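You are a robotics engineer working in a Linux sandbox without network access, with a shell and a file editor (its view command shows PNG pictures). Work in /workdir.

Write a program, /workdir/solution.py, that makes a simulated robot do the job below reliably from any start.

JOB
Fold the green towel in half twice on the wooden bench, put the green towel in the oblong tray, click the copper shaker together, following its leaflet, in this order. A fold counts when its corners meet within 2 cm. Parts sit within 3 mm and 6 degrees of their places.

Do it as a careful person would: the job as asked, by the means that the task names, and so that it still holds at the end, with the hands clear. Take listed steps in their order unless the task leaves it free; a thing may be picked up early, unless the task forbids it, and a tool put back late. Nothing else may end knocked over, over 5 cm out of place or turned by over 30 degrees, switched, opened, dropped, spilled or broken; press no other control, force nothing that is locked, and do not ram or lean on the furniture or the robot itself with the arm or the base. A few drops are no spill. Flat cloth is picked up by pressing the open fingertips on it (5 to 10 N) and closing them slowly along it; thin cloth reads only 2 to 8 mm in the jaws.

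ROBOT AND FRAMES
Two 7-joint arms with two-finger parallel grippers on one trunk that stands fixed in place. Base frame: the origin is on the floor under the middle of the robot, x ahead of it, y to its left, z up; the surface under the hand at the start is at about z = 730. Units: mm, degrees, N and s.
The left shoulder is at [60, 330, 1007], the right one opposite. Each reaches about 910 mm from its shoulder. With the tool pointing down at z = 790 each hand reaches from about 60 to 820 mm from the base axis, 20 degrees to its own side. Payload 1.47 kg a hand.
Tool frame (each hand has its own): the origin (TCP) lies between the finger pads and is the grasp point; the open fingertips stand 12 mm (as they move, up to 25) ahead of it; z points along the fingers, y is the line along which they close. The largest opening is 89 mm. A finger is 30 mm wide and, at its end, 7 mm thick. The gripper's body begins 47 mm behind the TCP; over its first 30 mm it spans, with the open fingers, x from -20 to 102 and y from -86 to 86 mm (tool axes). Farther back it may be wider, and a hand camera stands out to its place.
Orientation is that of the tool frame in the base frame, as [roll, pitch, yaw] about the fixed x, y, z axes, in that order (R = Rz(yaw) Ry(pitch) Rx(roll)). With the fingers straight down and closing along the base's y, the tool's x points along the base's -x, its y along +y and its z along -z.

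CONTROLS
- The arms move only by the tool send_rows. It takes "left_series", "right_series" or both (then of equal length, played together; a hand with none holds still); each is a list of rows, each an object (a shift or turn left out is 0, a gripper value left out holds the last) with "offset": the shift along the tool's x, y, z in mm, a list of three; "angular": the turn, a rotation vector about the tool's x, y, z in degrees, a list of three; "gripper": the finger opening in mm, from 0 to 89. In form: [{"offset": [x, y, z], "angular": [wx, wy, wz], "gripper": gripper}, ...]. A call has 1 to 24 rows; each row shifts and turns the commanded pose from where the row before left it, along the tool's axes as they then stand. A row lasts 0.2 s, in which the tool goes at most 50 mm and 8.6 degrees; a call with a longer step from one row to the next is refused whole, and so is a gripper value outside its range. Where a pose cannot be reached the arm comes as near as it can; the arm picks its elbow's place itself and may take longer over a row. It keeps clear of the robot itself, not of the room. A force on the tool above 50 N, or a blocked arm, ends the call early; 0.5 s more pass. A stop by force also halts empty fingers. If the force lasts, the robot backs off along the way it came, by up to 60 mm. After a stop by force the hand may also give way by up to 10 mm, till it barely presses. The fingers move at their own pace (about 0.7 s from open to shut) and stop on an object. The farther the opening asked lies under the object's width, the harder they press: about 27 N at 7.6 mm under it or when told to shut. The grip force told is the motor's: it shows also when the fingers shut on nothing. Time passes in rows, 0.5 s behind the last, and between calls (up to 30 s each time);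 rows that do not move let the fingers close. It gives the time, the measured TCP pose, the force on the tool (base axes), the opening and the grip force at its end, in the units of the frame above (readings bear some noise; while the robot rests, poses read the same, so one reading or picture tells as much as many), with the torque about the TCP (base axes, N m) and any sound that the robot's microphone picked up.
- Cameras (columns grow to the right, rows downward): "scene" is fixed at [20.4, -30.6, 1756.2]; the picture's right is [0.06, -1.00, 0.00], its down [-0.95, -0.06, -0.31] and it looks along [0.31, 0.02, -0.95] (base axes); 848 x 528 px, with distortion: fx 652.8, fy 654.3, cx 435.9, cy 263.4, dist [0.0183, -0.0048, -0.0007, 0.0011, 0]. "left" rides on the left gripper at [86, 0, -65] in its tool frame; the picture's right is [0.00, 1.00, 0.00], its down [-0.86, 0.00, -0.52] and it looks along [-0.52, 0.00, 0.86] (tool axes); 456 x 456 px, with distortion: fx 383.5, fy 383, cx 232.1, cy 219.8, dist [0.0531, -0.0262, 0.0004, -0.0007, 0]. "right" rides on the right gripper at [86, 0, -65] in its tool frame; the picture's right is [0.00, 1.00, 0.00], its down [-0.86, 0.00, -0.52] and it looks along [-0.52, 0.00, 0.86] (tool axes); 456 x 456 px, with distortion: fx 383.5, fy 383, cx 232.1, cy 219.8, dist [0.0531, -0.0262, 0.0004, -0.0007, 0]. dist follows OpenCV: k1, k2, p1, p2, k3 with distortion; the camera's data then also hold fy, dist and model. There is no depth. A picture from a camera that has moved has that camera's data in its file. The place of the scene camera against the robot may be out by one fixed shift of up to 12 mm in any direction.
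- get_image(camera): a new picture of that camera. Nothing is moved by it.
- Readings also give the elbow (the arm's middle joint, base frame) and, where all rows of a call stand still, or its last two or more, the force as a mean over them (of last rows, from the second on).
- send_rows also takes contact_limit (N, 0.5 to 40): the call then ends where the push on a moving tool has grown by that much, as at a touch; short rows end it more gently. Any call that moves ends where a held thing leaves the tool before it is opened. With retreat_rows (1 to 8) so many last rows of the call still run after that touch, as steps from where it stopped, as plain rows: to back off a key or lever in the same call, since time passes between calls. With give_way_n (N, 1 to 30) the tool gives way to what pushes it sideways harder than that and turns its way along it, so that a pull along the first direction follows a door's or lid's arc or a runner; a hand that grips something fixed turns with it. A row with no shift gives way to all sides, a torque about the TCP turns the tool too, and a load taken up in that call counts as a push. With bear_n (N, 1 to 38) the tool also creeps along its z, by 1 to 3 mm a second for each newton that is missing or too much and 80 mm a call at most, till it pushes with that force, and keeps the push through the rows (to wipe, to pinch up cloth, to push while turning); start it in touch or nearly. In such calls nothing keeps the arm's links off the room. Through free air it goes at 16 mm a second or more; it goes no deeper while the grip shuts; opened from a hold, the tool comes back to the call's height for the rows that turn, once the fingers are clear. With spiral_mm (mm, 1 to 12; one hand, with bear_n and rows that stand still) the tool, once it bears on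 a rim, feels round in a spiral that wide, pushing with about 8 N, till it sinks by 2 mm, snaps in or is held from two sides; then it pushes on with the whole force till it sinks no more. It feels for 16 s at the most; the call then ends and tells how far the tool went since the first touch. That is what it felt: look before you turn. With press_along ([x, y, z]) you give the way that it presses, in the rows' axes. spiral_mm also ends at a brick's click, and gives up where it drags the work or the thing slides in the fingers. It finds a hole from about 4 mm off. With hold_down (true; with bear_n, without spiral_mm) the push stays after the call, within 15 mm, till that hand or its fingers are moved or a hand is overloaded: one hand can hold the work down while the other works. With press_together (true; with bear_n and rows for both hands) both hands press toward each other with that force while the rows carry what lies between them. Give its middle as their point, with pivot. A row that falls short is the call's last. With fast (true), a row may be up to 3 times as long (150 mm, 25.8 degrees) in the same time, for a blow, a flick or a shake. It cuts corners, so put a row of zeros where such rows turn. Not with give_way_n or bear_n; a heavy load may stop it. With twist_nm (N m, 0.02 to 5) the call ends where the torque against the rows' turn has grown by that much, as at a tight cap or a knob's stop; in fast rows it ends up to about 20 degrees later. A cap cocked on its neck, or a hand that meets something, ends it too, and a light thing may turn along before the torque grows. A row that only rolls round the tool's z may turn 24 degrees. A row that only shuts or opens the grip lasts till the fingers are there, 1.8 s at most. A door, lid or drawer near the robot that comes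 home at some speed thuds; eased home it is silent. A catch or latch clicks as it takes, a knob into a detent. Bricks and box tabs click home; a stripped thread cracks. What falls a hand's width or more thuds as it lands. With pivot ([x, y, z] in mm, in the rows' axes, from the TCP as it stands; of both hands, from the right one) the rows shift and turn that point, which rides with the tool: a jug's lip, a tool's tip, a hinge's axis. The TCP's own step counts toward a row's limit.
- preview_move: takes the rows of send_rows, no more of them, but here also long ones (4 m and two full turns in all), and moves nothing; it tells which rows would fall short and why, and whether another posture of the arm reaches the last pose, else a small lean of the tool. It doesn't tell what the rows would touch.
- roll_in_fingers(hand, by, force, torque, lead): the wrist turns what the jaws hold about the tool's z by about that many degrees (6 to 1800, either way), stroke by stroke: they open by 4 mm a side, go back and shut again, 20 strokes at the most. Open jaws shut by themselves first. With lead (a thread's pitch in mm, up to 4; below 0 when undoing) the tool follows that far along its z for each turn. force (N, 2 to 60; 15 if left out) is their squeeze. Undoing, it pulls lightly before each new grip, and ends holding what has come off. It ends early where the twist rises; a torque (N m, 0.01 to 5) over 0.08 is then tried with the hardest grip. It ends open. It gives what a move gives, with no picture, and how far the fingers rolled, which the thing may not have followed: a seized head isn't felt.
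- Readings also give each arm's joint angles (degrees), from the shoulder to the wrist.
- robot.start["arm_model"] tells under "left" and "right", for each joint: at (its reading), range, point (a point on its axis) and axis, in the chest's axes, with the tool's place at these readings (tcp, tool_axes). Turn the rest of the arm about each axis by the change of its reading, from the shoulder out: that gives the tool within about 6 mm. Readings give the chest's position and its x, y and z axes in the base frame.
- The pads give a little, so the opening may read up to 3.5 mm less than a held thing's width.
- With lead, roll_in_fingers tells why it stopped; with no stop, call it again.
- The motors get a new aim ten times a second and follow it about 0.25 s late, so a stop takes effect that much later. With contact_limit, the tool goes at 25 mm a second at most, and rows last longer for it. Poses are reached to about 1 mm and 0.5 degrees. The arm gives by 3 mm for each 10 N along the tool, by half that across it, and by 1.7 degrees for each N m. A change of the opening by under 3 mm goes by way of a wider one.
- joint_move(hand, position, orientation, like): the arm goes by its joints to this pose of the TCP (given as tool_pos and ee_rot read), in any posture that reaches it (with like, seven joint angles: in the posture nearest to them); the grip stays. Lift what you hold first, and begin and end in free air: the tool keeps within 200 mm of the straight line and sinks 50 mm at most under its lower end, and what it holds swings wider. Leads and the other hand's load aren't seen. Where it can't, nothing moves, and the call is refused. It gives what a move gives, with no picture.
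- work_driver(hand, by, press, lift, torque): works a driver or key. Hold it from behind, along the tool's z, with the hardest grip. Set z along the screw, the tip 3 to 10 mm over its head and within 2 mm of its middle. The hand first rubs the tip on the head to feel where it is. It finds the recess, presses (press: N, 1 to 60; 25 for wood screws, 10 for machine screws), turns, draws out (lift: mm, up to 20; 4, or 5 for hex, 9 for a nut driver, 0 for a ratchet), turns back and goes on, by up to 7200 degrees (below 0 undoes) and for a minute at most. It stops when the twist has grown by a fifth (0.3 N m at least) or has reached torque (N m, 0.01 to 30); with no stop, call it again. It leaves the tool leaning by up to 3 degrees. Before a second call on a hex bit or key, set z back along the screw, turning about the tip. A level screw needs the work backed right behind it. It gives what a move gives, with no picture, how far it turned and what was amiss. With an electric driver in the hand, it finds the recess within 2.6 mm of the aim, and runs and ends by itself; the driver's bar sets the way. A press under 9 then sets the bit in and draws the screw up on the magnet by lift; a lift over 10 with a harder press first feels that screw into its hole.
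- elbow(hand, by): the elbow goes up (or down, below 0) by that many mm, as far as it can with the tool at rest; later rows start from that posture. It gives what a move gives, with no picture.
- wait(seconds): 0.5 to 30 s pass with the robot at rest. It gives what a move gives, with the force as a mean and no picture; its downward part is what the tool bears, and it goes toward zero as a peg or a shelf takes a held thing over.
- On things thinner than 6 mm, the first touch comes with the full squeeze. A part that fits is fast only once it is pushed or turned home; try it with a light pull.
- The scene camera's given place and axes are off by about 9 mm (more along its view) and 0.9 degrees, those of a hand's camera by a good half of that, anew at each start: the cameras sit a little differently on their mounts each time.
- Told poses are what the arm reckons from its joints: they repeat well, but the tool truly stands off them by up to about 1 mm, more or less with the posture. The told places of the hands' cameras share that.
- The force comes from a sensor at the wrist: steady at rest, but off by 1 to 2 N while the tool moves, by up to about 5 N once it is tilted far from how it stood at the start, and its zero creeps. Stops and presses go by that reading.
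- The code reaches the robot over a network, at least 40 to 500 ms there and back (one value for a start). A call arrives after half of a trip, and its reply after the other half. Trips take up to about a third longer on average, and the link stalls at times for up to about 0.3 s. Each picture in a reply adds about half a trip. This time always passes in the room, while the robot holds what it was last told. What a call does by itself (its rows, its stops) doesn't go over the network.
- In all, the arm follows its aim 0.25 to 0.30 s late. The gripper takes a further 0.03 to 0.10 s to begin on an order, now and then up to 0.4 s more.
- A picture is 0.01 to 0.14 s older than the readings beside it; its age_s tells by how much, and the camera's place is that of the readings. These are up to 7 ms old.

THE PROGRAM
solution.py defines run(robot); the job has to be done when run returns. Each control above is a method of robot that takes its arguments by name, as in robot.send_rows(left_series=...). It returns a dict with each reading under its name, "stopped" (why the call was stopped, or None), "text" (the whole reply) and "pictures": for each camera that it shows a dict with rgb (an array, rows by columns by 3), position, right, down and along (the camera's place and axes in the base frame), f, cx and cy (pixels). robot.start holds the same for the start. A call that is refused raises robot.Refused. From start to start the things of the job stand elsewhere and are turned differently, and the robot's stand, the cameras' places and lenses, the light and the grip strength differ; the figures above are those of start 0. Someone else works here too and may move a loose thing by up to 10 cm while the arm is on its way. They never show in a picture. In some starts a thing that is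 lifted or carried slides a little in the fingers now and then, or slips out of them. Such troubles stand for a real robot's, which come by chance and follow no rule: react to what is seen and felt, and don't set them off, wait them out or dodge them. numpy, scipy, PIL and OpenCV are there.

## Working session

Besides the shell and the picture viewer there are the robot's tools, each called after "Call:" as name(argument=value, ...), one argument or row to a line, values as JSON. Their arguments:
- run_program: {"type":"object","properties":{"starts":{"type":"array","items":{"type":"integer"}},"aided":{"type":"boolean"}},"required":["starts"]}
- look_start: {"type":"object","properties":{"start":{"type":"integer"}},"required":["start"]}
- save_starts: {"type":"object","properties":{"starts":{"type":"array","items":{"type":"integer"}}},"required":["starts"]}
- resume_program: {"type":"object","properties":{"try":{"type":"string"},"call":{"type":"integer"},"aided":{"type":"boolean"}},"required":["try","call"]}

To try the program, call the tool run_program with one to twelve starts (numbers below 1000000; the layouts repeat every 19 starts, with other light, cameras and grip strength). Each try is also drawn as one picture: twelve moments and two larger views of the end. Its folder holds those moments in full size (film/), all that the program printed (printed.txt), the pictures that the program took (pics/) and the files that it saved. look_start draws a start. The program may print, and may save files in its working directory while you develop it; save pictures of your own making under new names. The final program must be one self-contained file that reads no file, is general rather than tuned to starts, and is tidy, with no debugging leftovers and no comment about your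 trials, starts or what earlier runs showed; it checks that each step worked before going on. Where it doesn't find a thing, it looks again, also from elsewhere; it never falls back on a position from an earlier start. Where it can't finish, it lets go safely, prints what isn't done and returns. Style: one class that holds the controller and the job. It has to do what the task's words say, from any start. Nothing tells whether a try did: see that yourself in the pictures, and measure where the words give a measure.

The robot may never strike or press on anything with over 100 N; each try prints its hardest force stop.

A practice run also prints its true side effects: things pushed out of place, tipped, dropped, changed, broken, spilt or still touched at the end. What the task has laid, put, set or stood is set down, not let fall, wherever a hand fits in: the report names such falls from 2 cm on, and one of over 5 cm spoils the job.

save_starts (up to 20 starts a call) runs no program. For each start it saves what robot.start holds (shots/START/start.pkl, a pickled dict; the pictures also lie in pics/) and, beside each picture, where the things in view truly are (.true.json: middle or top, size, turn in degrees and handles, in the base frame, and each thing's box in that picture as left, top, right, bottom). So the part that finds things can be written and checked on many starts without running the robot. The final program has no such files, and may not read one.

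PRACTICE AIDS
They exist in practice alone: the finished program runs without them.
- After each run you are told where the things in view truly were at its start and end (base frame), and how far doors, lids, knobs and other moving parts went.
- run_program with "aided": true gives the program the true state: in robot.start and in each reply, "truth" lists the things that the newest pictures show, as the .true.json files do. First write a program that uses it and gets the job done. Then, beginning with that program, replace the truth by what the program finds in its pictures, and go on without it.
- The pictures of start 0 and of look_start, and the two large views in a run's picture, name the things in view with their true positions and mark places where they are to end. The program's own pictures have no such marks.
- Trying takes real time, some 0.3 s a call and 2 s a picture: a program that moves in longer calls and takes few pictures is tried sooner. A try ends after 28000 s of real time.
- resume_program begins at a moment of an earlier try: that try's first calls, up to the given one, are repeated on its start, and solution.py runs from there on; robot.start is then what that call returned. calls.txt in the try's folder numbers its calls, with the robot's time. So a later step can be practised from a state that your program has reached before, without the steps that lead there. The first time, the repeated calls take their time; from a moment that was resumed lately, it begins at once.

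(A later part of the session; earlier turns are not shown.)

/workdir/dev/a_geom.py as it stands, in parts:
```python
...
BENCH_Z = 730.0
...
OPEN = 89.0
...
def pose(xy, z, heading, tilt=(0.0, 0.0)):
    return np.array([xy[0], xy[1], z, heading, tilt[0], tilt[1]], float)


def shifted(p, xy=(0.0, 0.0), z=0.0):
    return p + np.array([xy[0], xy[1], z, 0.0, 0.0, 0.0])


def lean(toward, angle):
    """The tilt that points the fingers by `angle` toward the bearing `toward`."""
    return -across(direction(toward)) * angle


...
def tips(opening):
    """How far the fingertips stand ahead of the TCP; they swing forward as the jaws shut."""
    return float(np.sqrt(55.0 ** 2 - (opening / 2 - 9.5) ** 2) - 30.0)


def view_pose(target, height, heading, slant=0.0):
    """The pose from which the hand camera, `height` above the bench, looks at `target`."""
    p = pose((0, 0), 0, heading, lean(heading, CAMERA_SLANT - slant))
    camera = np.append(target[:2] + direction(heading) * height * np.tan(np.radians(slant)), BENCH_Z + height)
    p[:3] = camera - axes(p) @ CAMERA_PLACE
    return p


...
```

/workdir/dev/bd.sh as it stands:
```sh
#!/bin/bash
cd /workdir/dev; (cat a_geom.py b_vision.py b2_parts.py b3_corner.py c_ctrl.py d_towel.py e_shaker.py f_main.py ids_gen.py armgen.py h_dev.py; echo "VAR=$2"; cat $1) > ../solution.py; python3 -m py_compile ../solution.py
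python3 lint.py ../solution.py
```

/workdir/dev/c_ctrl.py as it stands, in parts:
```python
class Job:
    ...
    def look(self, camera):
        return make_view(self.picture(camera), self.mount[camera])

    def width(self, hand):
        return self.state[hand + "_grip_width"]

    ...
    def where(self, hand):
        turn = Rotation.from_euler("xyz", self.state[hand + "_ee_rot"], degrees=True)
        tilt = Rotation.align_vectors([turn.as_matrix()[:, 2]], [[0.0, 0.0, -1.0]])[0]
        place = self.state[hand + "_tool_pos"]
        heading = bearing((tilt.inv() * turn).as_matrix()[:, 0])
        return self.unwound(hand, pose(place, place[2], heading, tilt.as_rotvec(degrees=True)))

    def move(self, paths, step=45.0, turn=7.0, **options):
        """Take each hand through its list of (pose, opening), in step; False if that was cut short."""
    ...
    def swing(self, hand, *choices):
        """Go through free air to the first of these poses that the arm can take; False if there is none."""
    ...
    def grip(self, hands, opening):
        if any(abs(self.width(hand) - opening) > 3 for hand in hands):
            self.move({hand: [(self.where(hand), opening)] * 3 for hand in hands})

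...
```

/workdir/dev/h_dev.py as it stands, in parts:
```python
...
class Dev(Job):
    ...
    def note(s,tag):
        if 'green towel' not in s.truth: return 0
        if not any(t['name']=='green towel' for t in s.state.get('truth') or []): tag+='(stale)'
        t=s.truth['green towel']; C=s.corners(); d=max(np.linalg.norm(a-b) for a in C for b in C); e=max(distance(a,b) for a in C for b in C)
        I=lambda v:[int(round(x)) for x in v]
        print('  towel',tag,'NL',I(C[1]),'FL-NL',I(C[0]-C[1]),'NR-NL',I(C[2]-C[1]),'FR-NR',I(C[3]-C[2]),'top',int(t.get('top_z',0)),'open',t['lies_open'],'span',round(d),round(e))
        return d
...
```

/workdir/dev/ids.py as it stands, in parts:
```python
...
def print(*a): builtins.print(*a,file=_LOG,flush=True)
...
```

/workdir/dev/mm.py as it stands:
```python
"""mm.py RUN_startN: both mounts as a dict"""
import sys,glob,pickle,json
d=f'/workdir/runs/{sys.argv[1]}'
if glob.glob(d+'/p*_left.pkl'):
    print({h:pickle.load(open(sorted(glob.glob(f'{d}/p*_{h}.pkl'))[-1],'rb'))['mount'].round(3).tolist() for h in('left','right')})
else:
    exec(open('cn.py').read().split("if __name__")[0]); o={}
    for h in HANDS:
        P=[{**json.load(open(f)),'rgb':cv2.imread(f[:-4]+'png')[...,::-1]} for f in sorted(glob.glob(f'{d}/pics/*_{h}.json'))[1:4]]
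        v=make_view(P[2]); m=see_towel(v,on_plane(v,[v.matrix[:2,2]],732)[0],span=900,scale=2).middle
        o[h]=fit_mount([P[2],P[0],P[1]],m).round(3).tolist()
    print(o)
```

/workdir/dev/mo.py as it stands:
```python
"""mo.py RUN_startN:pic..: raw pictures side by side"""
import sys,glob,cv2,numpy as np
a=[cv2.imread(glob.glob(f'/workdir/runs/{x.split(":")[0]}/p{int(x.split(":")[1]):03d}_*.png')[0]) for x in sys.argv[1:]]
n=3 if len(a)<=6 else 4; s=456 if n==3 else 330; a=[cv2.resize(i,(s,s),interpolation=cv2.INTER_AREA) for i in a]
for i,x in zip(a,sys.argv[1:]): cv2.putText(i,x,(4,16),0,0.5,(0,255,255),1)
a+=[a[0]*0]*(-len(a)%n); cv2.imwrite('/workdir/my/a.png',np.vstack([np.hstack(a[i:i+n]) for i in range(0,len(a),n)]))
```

View /workdir/my/a.png

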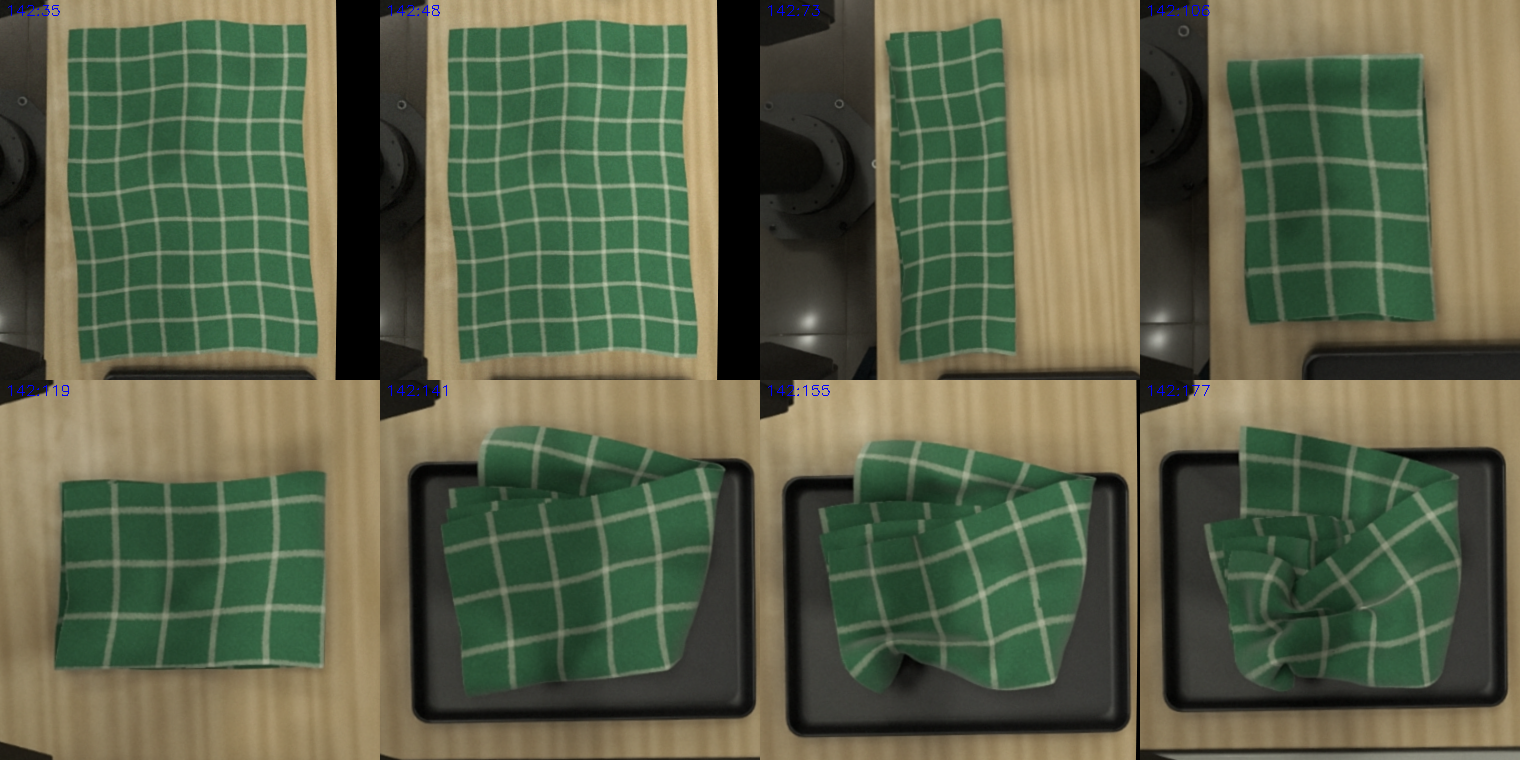

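```bash
cd /workdir/dev; cat r3.sh g24.py; cat dr.py; ./r3.sh 113_start142 "D=1,lane=-5,ops=[]"
```

```text
#!/bin/bash
# r3.sh TRY "k=v": notes of last run, then build g24 (resume before the transfer) and print the call
cd /workdir/dev; r=$(ls ../runs | tail -1); grep "  towel\|FAIL" ../runs/$r/log.txt | grep -v " opened" | cut -c1-125 | tail -10; grep "lay<lay_in" ../runs/$r/log.txt | tail -1 | cut -c1-5
[ -z "$1" ] && exit
grep "\[slide<turn_to" ../runs/$1/log.txt | tail -1 | awk '{print "CALL", substr($1,2)+1}'
./bd.sh g24.py "dict(M=$(python3 mm.py $1),$2)"
def run(robot):
    global FOLD_PINCHES
    s=Dev(robot); V=s.V=VAR; s.mount.update({h:np.array(m) for h,m in V['M'].items()}); s.look('left')
    mid=np.array(s.truth['green towel']['centre'][:2]); t=s.survey_towel('left',mid,4); s.note('before')
    tray=s.find_tray(mid+[0,290*('D' in V)]); lane=V['lane']
    if 'D' in V: t=s.lay_in_tray(t)
    for op,inset,F,w0,w1 in V['ops']:
        p=pose((corner(t,1,1)+corner(t,-1,1))/2-inset*t.left+lane*t.ahead,0,bearing(t.left))
        s.rise(['left'],140); s.swing('left',pose(p,BENCH_Z+180,p[3])); s.touch({'left':p},w0,F,TRAY_FLOOR_Z+8); s.note('pressed')
        if w1>w0: s.move({'left':[(shifted(s.where('left'),z=tips(w)-tips(w0)),w) for w in np.append(np.linspace(w0,w1,16)[1:],[w1]*2)]},bear_n=F)
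        s.rise(['left']); t=s.survey_towel('left',t.middle,4); s.note(op)
"""dr.py RUN..: the last six left pictures of each run in a row"""
import sys,glob,cv2,numpy as np
rows=[np.hstack([cv2.resize(cv2.imread(f),(220,220),interpolation=cv2.INTER_AREA) for f in sorted(glob.glob(f'/workdir/runs/{r}_*/p0*_left.png'))[-6:]]) for r in sys.argv[1:]]
cv2.imwrite('/workdir/my/a.png',np.vstack(rows))grep: ../runs/113_start148/log.txt: No such file or directory
grep: ../runs/113_start148/log.txt: No such file or directory
grep: ../runs/113_start142/log.txt: No such file or directory
```

Call:
resume_program(
  try="113_start142",
  call=94,
  aided=true,
)

```text
start 142: the program ran to its end; ended at 230 s after 25 calls; force stops 0; side effects: none; picture: runs/114_start142/film.png
truly, at the start (base frame, mm): green towel middle [534.0, 84.0, 731.0], its own corners [[697.0, 295.0, 731.0], [397.0, 305.0, 731.0], [378.0, -117.0, 731.0], [678.0, -127.0, 732.0]], 100% lying open; wooden bench top [649.0, -201.0, 730.0], turned 90.0 degrees; tray top [559.0, 409.0, 734.0], turned -90.0 degrees; shaker boot middle [574.0, -214.0, 739.0], turned 88.0 degrees; shaker tin middle [545.0, -310.0, 774.0], turned -145.0 degrees; strainer middle [430.0, -239.0, 737.0], turned 93.0 degrees; shaker dome middle [692.0, -240.0, 751.0], turned 143.0 degrees; shaker cap middle [414.0, -318.0, 739.0], turned 138.0 degrees; blue box inner wall middle [528.0, -401.0, 731.0], turned to 0.0 degrees (shut 90.0, open 0.0); blue box right front ear middle [413.0, -454.0, 731.0], turned to -0.0 degrees (shut 90.0, open 0.0); blue box wall top middle [528.0, -428.0, 731.0], turned to -0.0 degrees (shut 90.0, open 0.0); blue box front wall middle [528.0, -455.0, 731.0], turned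 to -0.0 degrees (shut 90.0, open 0.0)
truly, at the end (base frame, mm): green towel middle [556.0, 416.0, 742.0], its own corners [[448.0, 360.0, 737.0], [454.0, 362.0, 735.0], [453.0, 361.0, 740.0], [450.0, 360.0, 738.0]], 24% lying open; wooden bench top [649.0, -201.0, 730.0], turned 90.0 degrees; tray top [559.0, 409.0, 734.0], turned -90.0 degrees; shaker boot middle [574.0, -214.0, 739.0], turned 88.0 degrees; shaker tin middle [545.0, -310.0, 774.0], turned -145.0 degrees; strainer middle [430.0, -239.0, 737.0], turned 93.0 degrees; shaker dome middle [692.0, -240.0, 751.0], turned 143.0 degrees; shaker cap middle [414.0, -318.0, 739.0], turned 138.0 degrees; blue box right front ear middle [413.0, -454.0, 731.0], turned to -0.0 degrees (shut 90.0, open 0.0); blue box right side middle [413.0, -566.0, 731.0], turned to 0.0 degrees (shut 90.0, open 0.0); oblong tray middle [559.0, 409.0, 740.0], turned -90.0 degrees; blue box front wall middle [528.0, -455.0, 731.0], turned to -0.0 degrees (shut 90.0, open 0.0); blue box wall top middle [528.0, -428.0, 731.0], turned to -0.0 degrees (shut 90.0, open 0.0); blue box right back ear middle [413.0, -676.0, 731.0], turned to 0.0 degrees (shut 90.0, open 0.0); ring handle middle [505.0, 630.0, 760.0], turned 90.0 degrees; blue box inner wall middle [528.0, -401.0, 731.0], turned to 0.0 degrees (shut 90.0, open 0.0)
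truly, parts that move: blue box inner wall turns from 90 (shut) to 0 (open) degrees: 0 at the start, 0 to 0 on the way, 0 at the end; blue box right front ear turns from 90 (shut) to 0 (open) degrees: -0 at the start, -0 to -0 on the way, -0 at the end; blue box wall top turns from 90 (shut) to 0 (open) degrees: -0 at the start, -0 to -0 on the way, -0 at the end; blue box front wall turns from 90 (shut) to 0 (open) degrees: -0 at the start, -0 to -0 on the way, -0 at the end; blue box right side turns from 90 (shut) to 0 (open) degrees: 0 at the start, 0 to 0 on the way, 0 at the end; blue box right back ear turns from 90 (shut) to 0 (open) degrees: 0 at the start, 0 to 0 on the way, 0 at the end; blue box left front ear turns from 90 (shut) to 0 (open) degrees: -0 at the start, -0 to -0 on the way, -0 at the end
```

```bash
cd /workdir/dev; grep -v PIC ../runs/114_start142/log.txt | cut -c1-150 | head -24; cat > g26.py <<'E'
def run(robot):
    s=Dev(robot); V=s.V=VAR; print('start',s.where('left').round(1),s.width('left'),s.state['left_force'],s.state['left_grasp_force']); s.look('left'); s.note('lifted')
    p=s.where('left')
    for i in range(V.get('n',5)):
        s.move({'left':[(shifted(p,(0,45*(i+1))),0.0)]},step=10); s.look('left'); s.note('drag')
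E
./bd.sh g26.py "dict()"
```

```text
#2 [view_from_above<survey_towel] joint_move t=186.9 l [504.6, 120.9, 972.2] [0, 0, -28] F[-0.1, -1.1, 0.4] w88.8 g0.0 J[30, -10, -1, 136, -26, 31, 48
  towel before NL [456, 52, 731] FL-NL [-2, -4, 2] NR-NL [4, 2, 6] FR-NR [-4, -5, -2] top 753 open 0.28 span 9 8
#4 [view_from_above<find_tray] joint_move t=189.4 l [506.3, 411.5, 1082.8] [0, 0, -28] F[0.1, -1.0, 0.1] w88.8 g0.1 J[-12, -25, -1, 132, 8, 46, -17] M
   dbg tray 0.73
  tray err [-1.  0.] 0 [559.0, 409.0]
#6 [lay_in_tray<run] joint_move t=191.6 l [551.8, 156.4, 900.2] [1, 0, 0] F[0.1, -0.3, 0.2] w88.8 g0.0 J[20, 14, 0, 111, 0, 55, 21] M[0.04, 0.01, 0.01
#7 [touch<pinch]  t=193.4 l [550.9, 168.1, 756.8] [1, -2, 0] F[0.2, -0.6, 0.1] w74.1 g0.0 J[18, 28, 0, 118, 3, 34, 17] M[0.09, 0.02, 0.0]
#8 [touch<pinch] B t=195.9 l [552.3, 166.4, 748.9] [1, -2, 0] F[-2.2, -0.4, 9.1] w75.3 g3.1 J[18, 29, 0, 118, 3, 33, 17] M[0.08, 0.01, 0.01]
#9 [pinch<lay_in_tray] B t=200.1 l [555.3, 131.3, 758.0] [1, -2, 0] F[0.2, 1.8, 9.2] w8.7 g26.6 J[21, 30, 1, 115, 2, 35, 21] M[-0.02, 0.06, 0.0]
  towel pinched w[8.7] NL [460, 53, 731] FL-NL [-3, -5, 2] NR-NL [4, -2, 5] FR-NR [-4, -4, -2] top 768 open 0.21 span 8 8
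#10 [lay_in_tray<run]  t=201.9 l [552.2, 130.6, 802.7] [3, 0, 1] F[-0.2, -0.9, 0.0] w6.0 g19.6 J[22, 25, 0, 113, 1, 43, 24] M[0.14, -0.04, 0.0]
  towel lifted w6.0 NL [449, 82, 731] FL-NL [-3, -5, 1] NR-NL [3, -3, 5] FR-NR [-4, -3, -2] top 814 open 0.17 span 7 6
#11 [lay_in_tray<run]  t=207.4 l [552.3, 363.9, 806.5] [3, 0, 0] F[-0.6, -0.6, -0.5] w6.0 g19.4 J[3, 18, -7, 123, 3, 39, -3] M[0.09, -0.1, 0.01]
#12 [lay_in_tray<run]  t=209.0 l [552.0, 403.2, 807.6] [3, 0, 0] F[-0.6, -0.4, -0.4] w6.0 g19.0 J[0, 19, -8, 122, 4, 40, -8] M[0.06, -0.1, 0.0]
#13 [lay<lay_in_tray]  t=210.8 l [553.3, 434.2, 776.0] [3, 0, 0] F[-0.5, -0.7, -0.2] w6.0 g19.5 J[-4, 24, -8, 121, 6, 36, -13] M[0.06, -0.08, 0.01]
  towel down NL [454, 363, 735] FL-NL [-5, -3, 2] NR-NL [2, 1, 6] FR-NR [-4, -4, -2] top 787 open 0.19 span 9 8
#14 [lay<lay_in_tray]  t=213.5 l [552.3, 455.8, 834.4] [3, 0, 0] F[-0.3, -0.6, -0.2] w44.1 g0.0 J[-6, 17, -9, 118, 4, 44, -15] M[0.11, -0.04, 0.0]
  towel opened NL [454, 363, 735] FL-NL [-6, -2, 2] NR-NL [0, 2, 7] FR-NR [-3, -4, -4] top 776 open 0.22 span 9 7
  towel TRAY NL [454, 363, 735] FL-NL [-6, -2, 2] NR-NL [0, 2, 7] FR-NR [-3, -4, -4] top 776 open 0.22 span 9 7
#15 [rise<slide]  t=214.3 l [552.2, 455.4, 870.0] [3, 0, 0] F[-0.3, -0.8, -0.1] w44.1 g0.1 J[-5, 14, -10, 117, 3, 50, -14] M[0.13, -0.03, 0.0]
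#16 [slide<lay_in_tray] joint_move t=216.9 l [553.3, 459.5, 910.6] [90, 0, 0] F[-0.1, 0.2, 0.5] w44.1 g0.0 J[-11, 11, -4, 113, 1, 56, 75] M[-0.03, -0.
#17 [touch<slide]  t=218.7 l [552.8, 460.4, 775.6] [90, 0, 0] F[-0.2, -0.1, 1.1] w35.1 g0.1 J[-14, 24, -1, 119, 1, 36, 75] M[0.02, -0.03, 0.01]
#18 [touch<slide] B t=221.2 l [554.6, 460.4, 773.1] [90, 0, 0] F[0.3, -0.2, 5.3] w35.1 g0.3 J[-14, 25, -1, 119, 1, 36, 75] M[0.06, -0.02, 0.0]
#19 [slide<lay_in_tray] B t=222.0 l [552.9, 459.9, 773.4] [90, 0, 0] F[-0.1, -0.1, 5.8] w35.1 g0.4 J[-14, 25, -1, 119, 1, 36, 75] M[0.01, -0.06, 0.01]
```

Call:
resume_program(
  try="113_start142",
  call=99,
  aided=true,
)

```text
start 142: the program ran to its end; ended at 207 s after 11 calls; force stops 0; side effects: sk towel is still touched; picture: runs/115_start142/film.png
truly, at the start (base frame, mm): green towel middle [534.0, 84.0, 731.0], its own corners [[697.0, 295.0, 731.0], [397.0, 305.0, 731.0], [378.0, -117.0, 731.0], [678.0, -127.0, 732.0]], 100% lying open; wooden bench top [649.0, -201.0, 730.0], turned 90.0 degrees; tray top [559.0, 409.0, 734.0], turned -90.0 degrees; shaker boot middle [574.0, -214.0, 739.0], turned 88.0 degrees; shaker tin middle [545.0, -310.0, 774.0], turned -145.0 degrees; strainer middle [430.0, -239.0, 737.0], turned 93.0 degrees; shaker dome middle [692.0, -240.0, 751.0], turned 143.0 degrees; shaker cap middle [414.0, -318.0, 739.0], turned 138.0 degrees; blue box inner wall middle [528.0, -401.0, 731.0], turned to 0.0 degrees (shut 90.0, open 0.0); blue box right front ear middle [413.0, -454.0, 731.0], turned to -0.0 degrees (shut 90.0, open 0.0); blue box wall top middle [528.0, -428.0, 731.0], turned to -0.0 degrees (shut 90.0, open 0.0); blue box front wall middle [528.0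, -455.0, 731.0], turned to -0.0 degrees (shut 90.0, open 0.0)
truly, at the end (base frame, mm): green towel middle [561.0, 314.0, 760.0], its own corners [[477.0, 242.0, 733.0], [471.0, 237.0, 731.0], [479.0, 261.0, 741.0], [478.0, 254.0, 735.0]], 22% lying open; wooden bench top [649.0, -201.0, 730.0], turned 90.0 degrees; tray top [559.0, 409.0, 734.0], turned -90.0 degrees; shaker boot middle [574.0, -214.0, 739.0], turned 88.0 degrees; shaker tin middle [545.0, -310.0, 774.0], turned -145.0 degrees; strainer middle [430.0, -239.0, 737.0], turned 93.0 degrees; shaker dome middle [692.0, -240.0, 751.0], turned 143.0 degrees; shaker cap middle [414.0, -318.0, 739.0], turned 138.0 degrees; oblong tray middle [559.0, 409.0, 740.0], turned -90.0 degrees; green shot cup middle [590.0, 630.0, 758.0], turned 90.0 degrees; ring handle middle [505.0, 630.0, 760.0], turned 90.0 degrees; yellow shot cup middle [670.0, 630.0, 758.0], turned 90.0 degrees; blue box right front ear middle [413.0, -454.0, 731.0], turned to -0.0 degrees (shut 90.0, open 0.0); blue box right side middle [413.0, -566.0, 731.0], turned to 0.0 degrees (shut 90.0, open 0.0); blue shot cup middle [590.0, 705.0, 758.0], turned 90.0 degrees; red shot cup middle [670.0, 705.0, 758.0], turned 90.0 degrees
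truly, parts that move: blue box inner wall turns from 90 (shut) to 0 (open) degrees: 0 at the start, 0 to 0 on the way, 0 at the end; blue box right front ear turns from 90 (shut) to 0 (open) degrees: -0 at the start, -0 to -0 on the way, -0 at the end; blue box wall top turns from 90 (shut) to 0 (open) degrees: -0 at the start, -0 to -0 on the way, -0 at the end; blue box front wall turns from 90 (shut) to 0 (open) degrees: -0 at the start, -0 to -0 on the way, -0 at the end; blue box right side turns from 90 (shut) to 0 (open) degrees: 0 at the start, 0 to 0 on the way, 0 at the end; blue box right back ear turns from 90 (shut) to 0 (open) degrees: 0 at the start, 0 to 0 on the way, 0 at the end
```

```bash
cd /workdir/dev; grep -v PIC ../runs/115_start142/log.txt | cut -c1-125; ls ../runs/115_start142/film; python3 mo.py 115_start142:{1,2,3,4,5,6}
```

```text
start [5.530e+02 1.283e+02 8.021e+02 2.800e+00 5.000e-01 5.000e-01] 11.7 [0.1, -0.8, -0.2] 24.2
  towel lifted NL [461, 44, 731] FL-NL [-2, -5, 2] NR-NL [5, 8, 5] FR-NR [-4, -7, -1] top 809 open 0.21 span 15 15
#2 [run<<module>]  t=199.4 l [552.6, 174.0, 801.7] [3, 0, 1] F[-0.2, -0.2, 0.1] w11.7 g23.7 J[19, 22, -2, 117, 0, 42, 20] M[0
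  towel drag NL [461, 88, 731] FL-NL [-2, -6, 2] NR-NL [4, 10, 5] FR-NR [-3, -8, -1] top 808 open 0.2 span 17 17
#4 [run<<module>]  t=201.2 l [552.8, 217.8, 802.9] [3, 0, 1] F[-0.7, -0.4, -0.4] w11.7 g24.5 J[16, 21, -3, 119, 1, 41, 15] M[
  towel drag NL [462, 132, 731] FL-NL [-3, -6, 2] NR-NL [4, 10, 5] FR-NR [-4, -8, -1] top 809 open 0.2 span 18 17
#6 [run<<module>]  t=203.1 l [552.9, 262.9, 801.6] [3, 1, 0] F[-0.4, -0.7, -0.1] w11.7 g23.7 J[12, 20, -4, 122, 1, 39, 10] M[
  towel drag NL [462, 177, 731] FL-NL [-3, -5, 2] NR-NL [4, 11, 5] FR-NR [-4, -8, -1] top 808 open 0.21 span 18 17
#8 [run<<module>]  t=204.8 l [553.6, 308.4, 801.4] [3, 0, 1] F[-0.1, -0.6, 0.1] w11.7 g23.3 J[8, 19, -5, 122, 2, 40, 4] M[0.0
  towel drag NL [458, 220, 731] FL-NL [-2, -2, 2] NR-NL [5, 16, 5] FR-NR [-4, -8, -1] top 808 open 0.19 span 20 19
#10 [run<<module>]  t=206.6 l [552.8, 353.5, 802.6] [3, 0, 1] F[0.0, -0.7, -0.3] w11.7 g24.4 J[4, 19, -7, 122, 3, 40, -2] M[0
  towel drag NL [471, 237, 731] FL-NL [6, 5, 2] NR-NL [8, 24, 10] FR-NR [-1, -7, -6] top 809 open 0.22 span 27 25
00_186s.png
01_186s.png
02_196s.png
03_196s.png
04_196s.png
05_196s.png
06_207s.png
07_207s.png
08_207s.png
09_207s.png
10_207s.png
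11_207s.png
```

View /workdir/my/a.png

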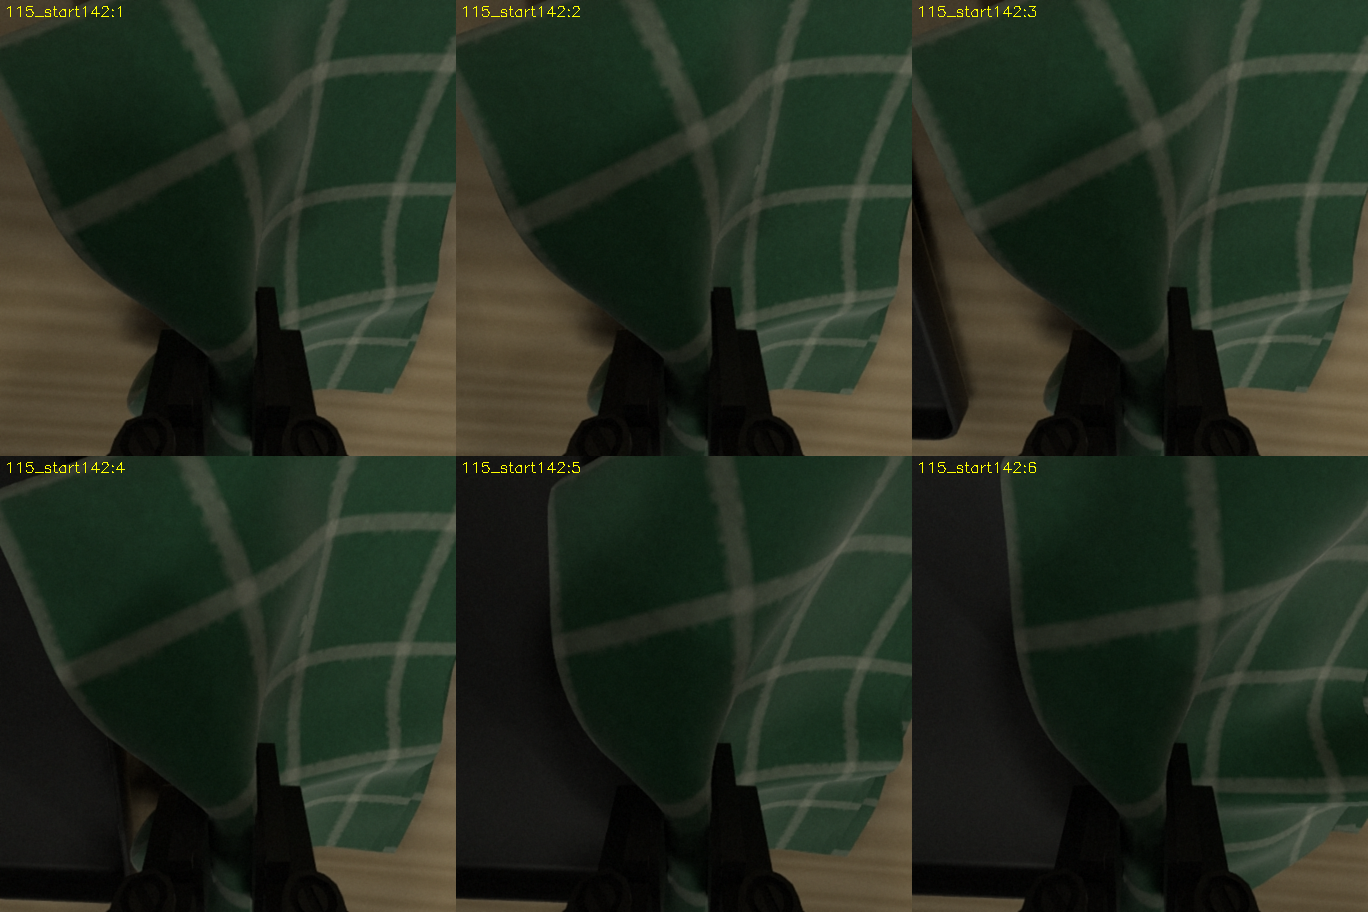

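```bash
cd /workdir/dev; cat > lg.py <<'E'
"""lg.py RUN..: NL relative to the hand when lifted and when down"""
import sys,glob,re,numpy as np
for r in sys.argv[1:]:
  for d in sorted(glob.glob(f'/workdir/runs/{r}_*')):
    hand=None; o=[]
    for l in open(d+'/log.txt'):
        m=re.search(r' l (\[.*?\])',l)
        if l[0]=='#' and m: hand=np.array(eval(m.group(1))); tag=l
        if l.startswith('  towel') and hand is not None and 'lay_in_tray' in tag and re.search('pinched|lifted|down',l):
            NL,FL,NR=[np.array(eval(x)) for x in re.findall(r'NL (\[.*?\])',l)]
            o.append(f"{l.split()[1][:4]}{l.split()[2] if 'lift' in l else ''} {(NL-hand)[:2].round().astype(int).tolist()} {FL[1]},{NR[1]}")
    print(d[-8:],' | '.join(o[-3:]))
E
python3 lg.py 103 099 100 101 102 104 105 114
```

```text
start100 pinc [-93, -79] -11,-18 | liftw10.9 [-94, -61] -11,-16 | down [-89, -93] 0,-1
start101 pinc [-103, -66] -10,-11 | liftw5.6 [-102, -40] -11,-15 | down [-99, -69] 0,-3
start102 pinc [-96, -77] -7,-7 | liftw9.2 [-98, -59] -6,-7 | down [-96, -81] -1,-2
start103 pinc [-97, -81] -6,-6 | liftw10.9 [-97, -67] -6,-7 | down [-92, -92] 2,1
start104 pinc [-96, -79] -4,-9 | liftw4.8 [-96, -71] 2,-4 | down [-92, -108] 22,19
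start105 pinc [-96, -69] -4,-10 | liftw4.2 [-95, -54] -3,-10 | down [-97, -86] 7,1
start106 pinc [-92, -80] -9,-9 | liftw10.9 [-92, -62] -9,-10 | down [-87, -90] -2,-3
start107 pinc [-95, -61] -4,-11 | liftw6.4 [-94, -48] -2,-9 | down [-91, -56] -3,-9
start108 pinc [-95, -86] -4,-1 | liftw11.5 [-92, -82] -5,2 | down [-87, -108] 0,15
start109 pinc [-93, -80] -10,-14 | liftw11.2 [-92, -66] -10,-15 | down [-87, -94] -1,-2
_start98 pinc [-99, -75] -8,-9 | liftw12.0 [-96, -67] -8,-10 | down [-92, -89] -2,-2
_start99 pinc [-97, -68] -14,-15 | liftw6.8 [-95, -52] -14,-14 | down [-95, -84] -1,0
_start94 pinc [-86, -89] -5,-5 | liftw13.2 [-88, -75] -5,-5 | down [-84, -96] 2,0
_start87 pinc [-92, -72] -7,-12 | liftw8.0 [-90, -61] -7,-12 | down [-87, -91] 2,0
_start69 pinc [-89, -73] -5,-5 | liftw6.0 [-82, -72] -4,0 | down [-80, -94] -1,13
_start25 pinc [-95, -66] -15,-1 | liftw6.5 [-96, -51] -12,3 | down [-93, -86] 10,25
start104 pinc [-99, -74] -4,-9 | liftw9.2 [-97, -78] 1,-1 | down [-94, -122] 28,28
_start30 pinc [-88, -61] 1,-4 | liftw5.5 [-90, -46] 1,-4 | down [-89, -77] 10,7
start142 pinc [-95, -78] -5,-2 | liftw6.0 [-103, -49] -5,-3 | down [-99, -71] -3,1
```

View /workdir/runs/115_start142/film/11_207s.png

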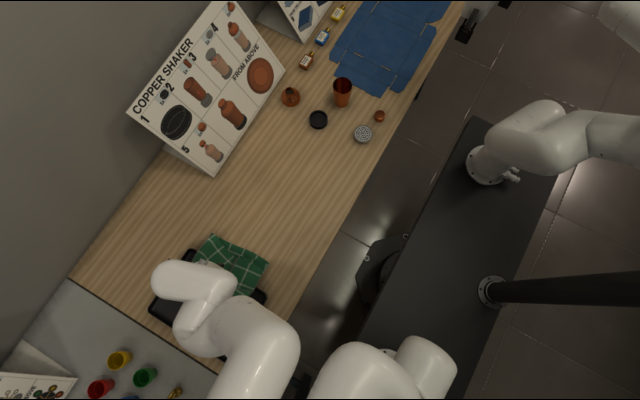

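```bash
cd /workdir/dev; cat > g27.py <<'E'
def run(robot):
    s=Dev(robot); V=s.V=VAR; s.look('left'); s.note('lifted'); p=s.where('left')
    for d,h,hd,sl in (((-85,10),130,188,60),((-70,30),140,160,60)):
        s.grip(['right'],OPEN); q=view_pose(p[:2]+d,h,hd,sl); s.swing('right',shifted(q,z=70)); s.move({'right':[(q,None)]}); s.look('right'); s.move({'right':[(shifted(q,z=70),None)]})
    s.note('end')
E
./bd.sh g27.py "dict()"
```

```text
(no output)
```

Call:
resume_program(
  try="113_start142",
  call=99,
  aided=true,
)

```text
start 142: the program ran to its end; ended at 209 s after 11 calls; force stops 0; side effects: sk towel is still touched; picture: runs/116_start142/film.png
truly, at the start (base frame, mm): green towel middle [534.0, 84.0, 731.0], its own corners [[697.0, 295.0, 731.0], [397.0, 305.0, 731.0], [378.0, -117.0, 731.0], [678.0, -127.0, 732.0]], 100% lying open; wooden bench top [649.0, -201.0, 730.0], turned 90.0 degrees; tray top [559.0, 409.0, 734.0], turned -90.0 degrees; shaker boot middle [574.0, -214.0, 739.0], turned 88.0 degrees; shaker tin middle [545.0, -310.0, 774.0], turned -145.0 degrees; strainer middle [430.0, -239.0, 737.0], turned 93.0 degrees; shaker dome middle [692.0, -240.0, 751.0], turned 143.0 degrees; shaker cap middle [414.0, -318.0, 739.0], turned 138.0 degrees; blue box inner wall middle [528.0, -401.0, 731.0], turned to 0.0 degrees (shut 90.0, open 0.0); blue box right front ear middle [413.0, -454.0, 731.0], turned to -0.0 degrees (shut 90.0, open 0.0); blue box wall top middle [528.0, -428.0, 731.0], turned to -0.0 degrees (shut 90.0, open 0.0); blue box front wall middle [528.0, -455.0, 731.0], turned to -0.0 degrees (shut 90.0, open 0.0)
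truly, at the end (base frame, mm): green towel middle [559.0, 105.0, 755.0], its own corners [[459.0, 39.0, 733.0], [461.0, 44.0, 731.0], [466.0, 53.0, 736.0], [462.0, 45.0, 735.0]], 21% lying open; wooden bench top [649.0, -201.0, 730.0], turned 90.0 degrees; tray top [559.0, 409.0, 734.0], turned -90.0 degrees; shaker boot middle [574.0, -214.0, 739.0], turned 88.0 degrees; shaker tin middle [545.0, -310.0, 774.0], turned -145.0 degrees; strainer middle [430.0, -239.0, 737.0], turned 93.0 degrees; shaker dome middle [692.0, -240.0, 751.0], turned 143.0 degrees; shaker cap middle [414.0, -318.0, 739.0], turned 138.0 degrees; oblong tray middle [559.0, 409.0, 740.0], turned -90.0 degrees; shaker leaflet middle [851.0, -105.0, 863.0], turned -90.0 degrees
truly, parts that move: blue box inner wall turns from 90 (shut) to 0 (open) degrees: 0 at the start, 0 to 0 on the way, 0 at the end; blue box right front ear turns from 90 (shut) to 0 (open) degrees: -0 at the start, -0 to -0 on the way, -0 at the end; blue box wall top turns from 90 (shut) to 0 (open) degrees: -0 at the start, -0 to -0 on the way, -0 at the end; blue box front wall turns from 90 (shut) to 0 (open) degrees: -0 at the start, -0 to -0 on the way, -0 at the end; blue box right side turns from 90 (shut) to 0 (open) degrees: 0 at the start, 0 to 0 on the way, 0 at the end; blue box right back ear turns from 90 (shut) to 0 (open) degrees: 0 at the start, 0 to 0 on the way, 0 at the end
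```

```bash
cd /workdir/dev; python3 mo.py 116_start142:{2,3}
```

```text
(no output)
```

View /workdir/my/a.png

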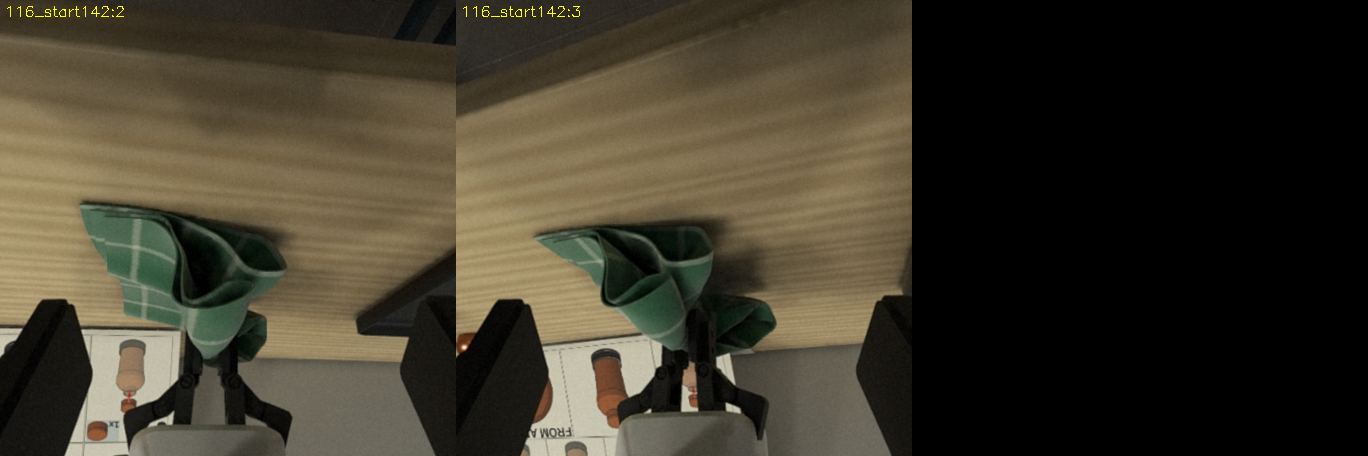

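```bash
cd /workdir/dev; cat > sv.py <<'E'
"""sv.py RUN..: the right camera's side views, upright and enlarged"""
import sys,glob,cv2,numpy as np
a=[]
for r in sys.argv[1:]:
  for d in sorted(glob.glob(f'/workdir/runs/{r}_*')):
    for f in sorted(glob.glob(d+'/p0*_right.png'))[-2:]:
        i=cv2.resize(cv2.imread(f)[170:400,60:340][::-1,::-1],None,fx=2,fy=2,interpolation=cv2.INTER_CUBIC); i=(255*(i/255)**0.6).astype(np.uint8); cv2.putText(i,d[-12:],(4,16),0,0.5,(0,255,255),1); a.append(i)
cv2.imwrite('/workdir/my/a.png',np.vstack([np.hstack(a[i:i+2]) for i in range(0,len(a),2)]))
E
python3 sv.py 116
```

```text
(no output)
```

View /workdir/my/a.png

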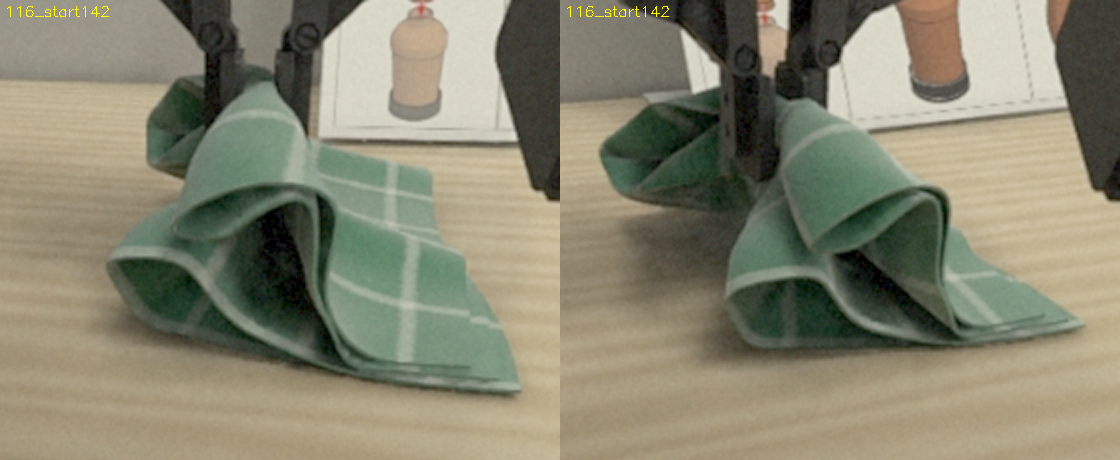

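```bash
cd /workdir/dev; cat > g27.py <<'E'
def run(robot):
    s=Dev(robot); V=s.V=VAR; s.look('left'); s.note('lifted'); p=s.where('left')
    s.grip(['right'],OPEN); q=view_pose(p[:2]+(-60,15),125,180,63); s.swing('right',shifted(q,z=70)); s.move({'right':[(q,None)]})
    for h,yaw,pitch,roll in V['ops']:
        s.move({'left':[(pose(p,BENCH_Z+h+tips(0),p[3]+yaw,lean(180,pitch)+lean(90,roll)),0.0)]},step=10,turn=5); s.look('right'); s.note(f'h{h} y{yaw} p{pitch} r{roll}')
E
cat > sv.py <<'E'
"""sv.py RUN..: the right camera's side views, upright and enlarged"""
import sys,glob,cv2,numpy as np
a=[]
for r in sys.argv[1:]:
  for d in sorted(glob.glob(f'/workdir/runs/{r}_*')):
    for f in sorted(glob.glob(d+'/p0*_right.png'))[-8:]:
        i=cv2.resize(cv2.imread(f)[140:370,70:350][::-1,::-1],None,fx=1.3,fy=1.3,interpolation=cv2.INTER_CUBIC); i=(255*(i/255)**0.6).astype(np.uint8); cv2.putText(i,d[-12:]+f[-14:-10],(4,16),0,0.5,(0,255,255),1); a.append(i)
n=min(len(a),3 if len(a)<=6 else 4); a+=[a[0]*0]*(-len(a)%n)
cv2.imwrite('/workdir/my/a.png',np.vstack([np.hstack(a[i:i+n]) for i in range(0,len(a),n)]))
E
./bd.sh g27.py "dict(ops=[(54,0,0,0),(54,0,20,0),(54,0,35,0),(54,0,0,0),(70,0,0,0),(86,0,0,0)])"
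```

```text
(no output)
```

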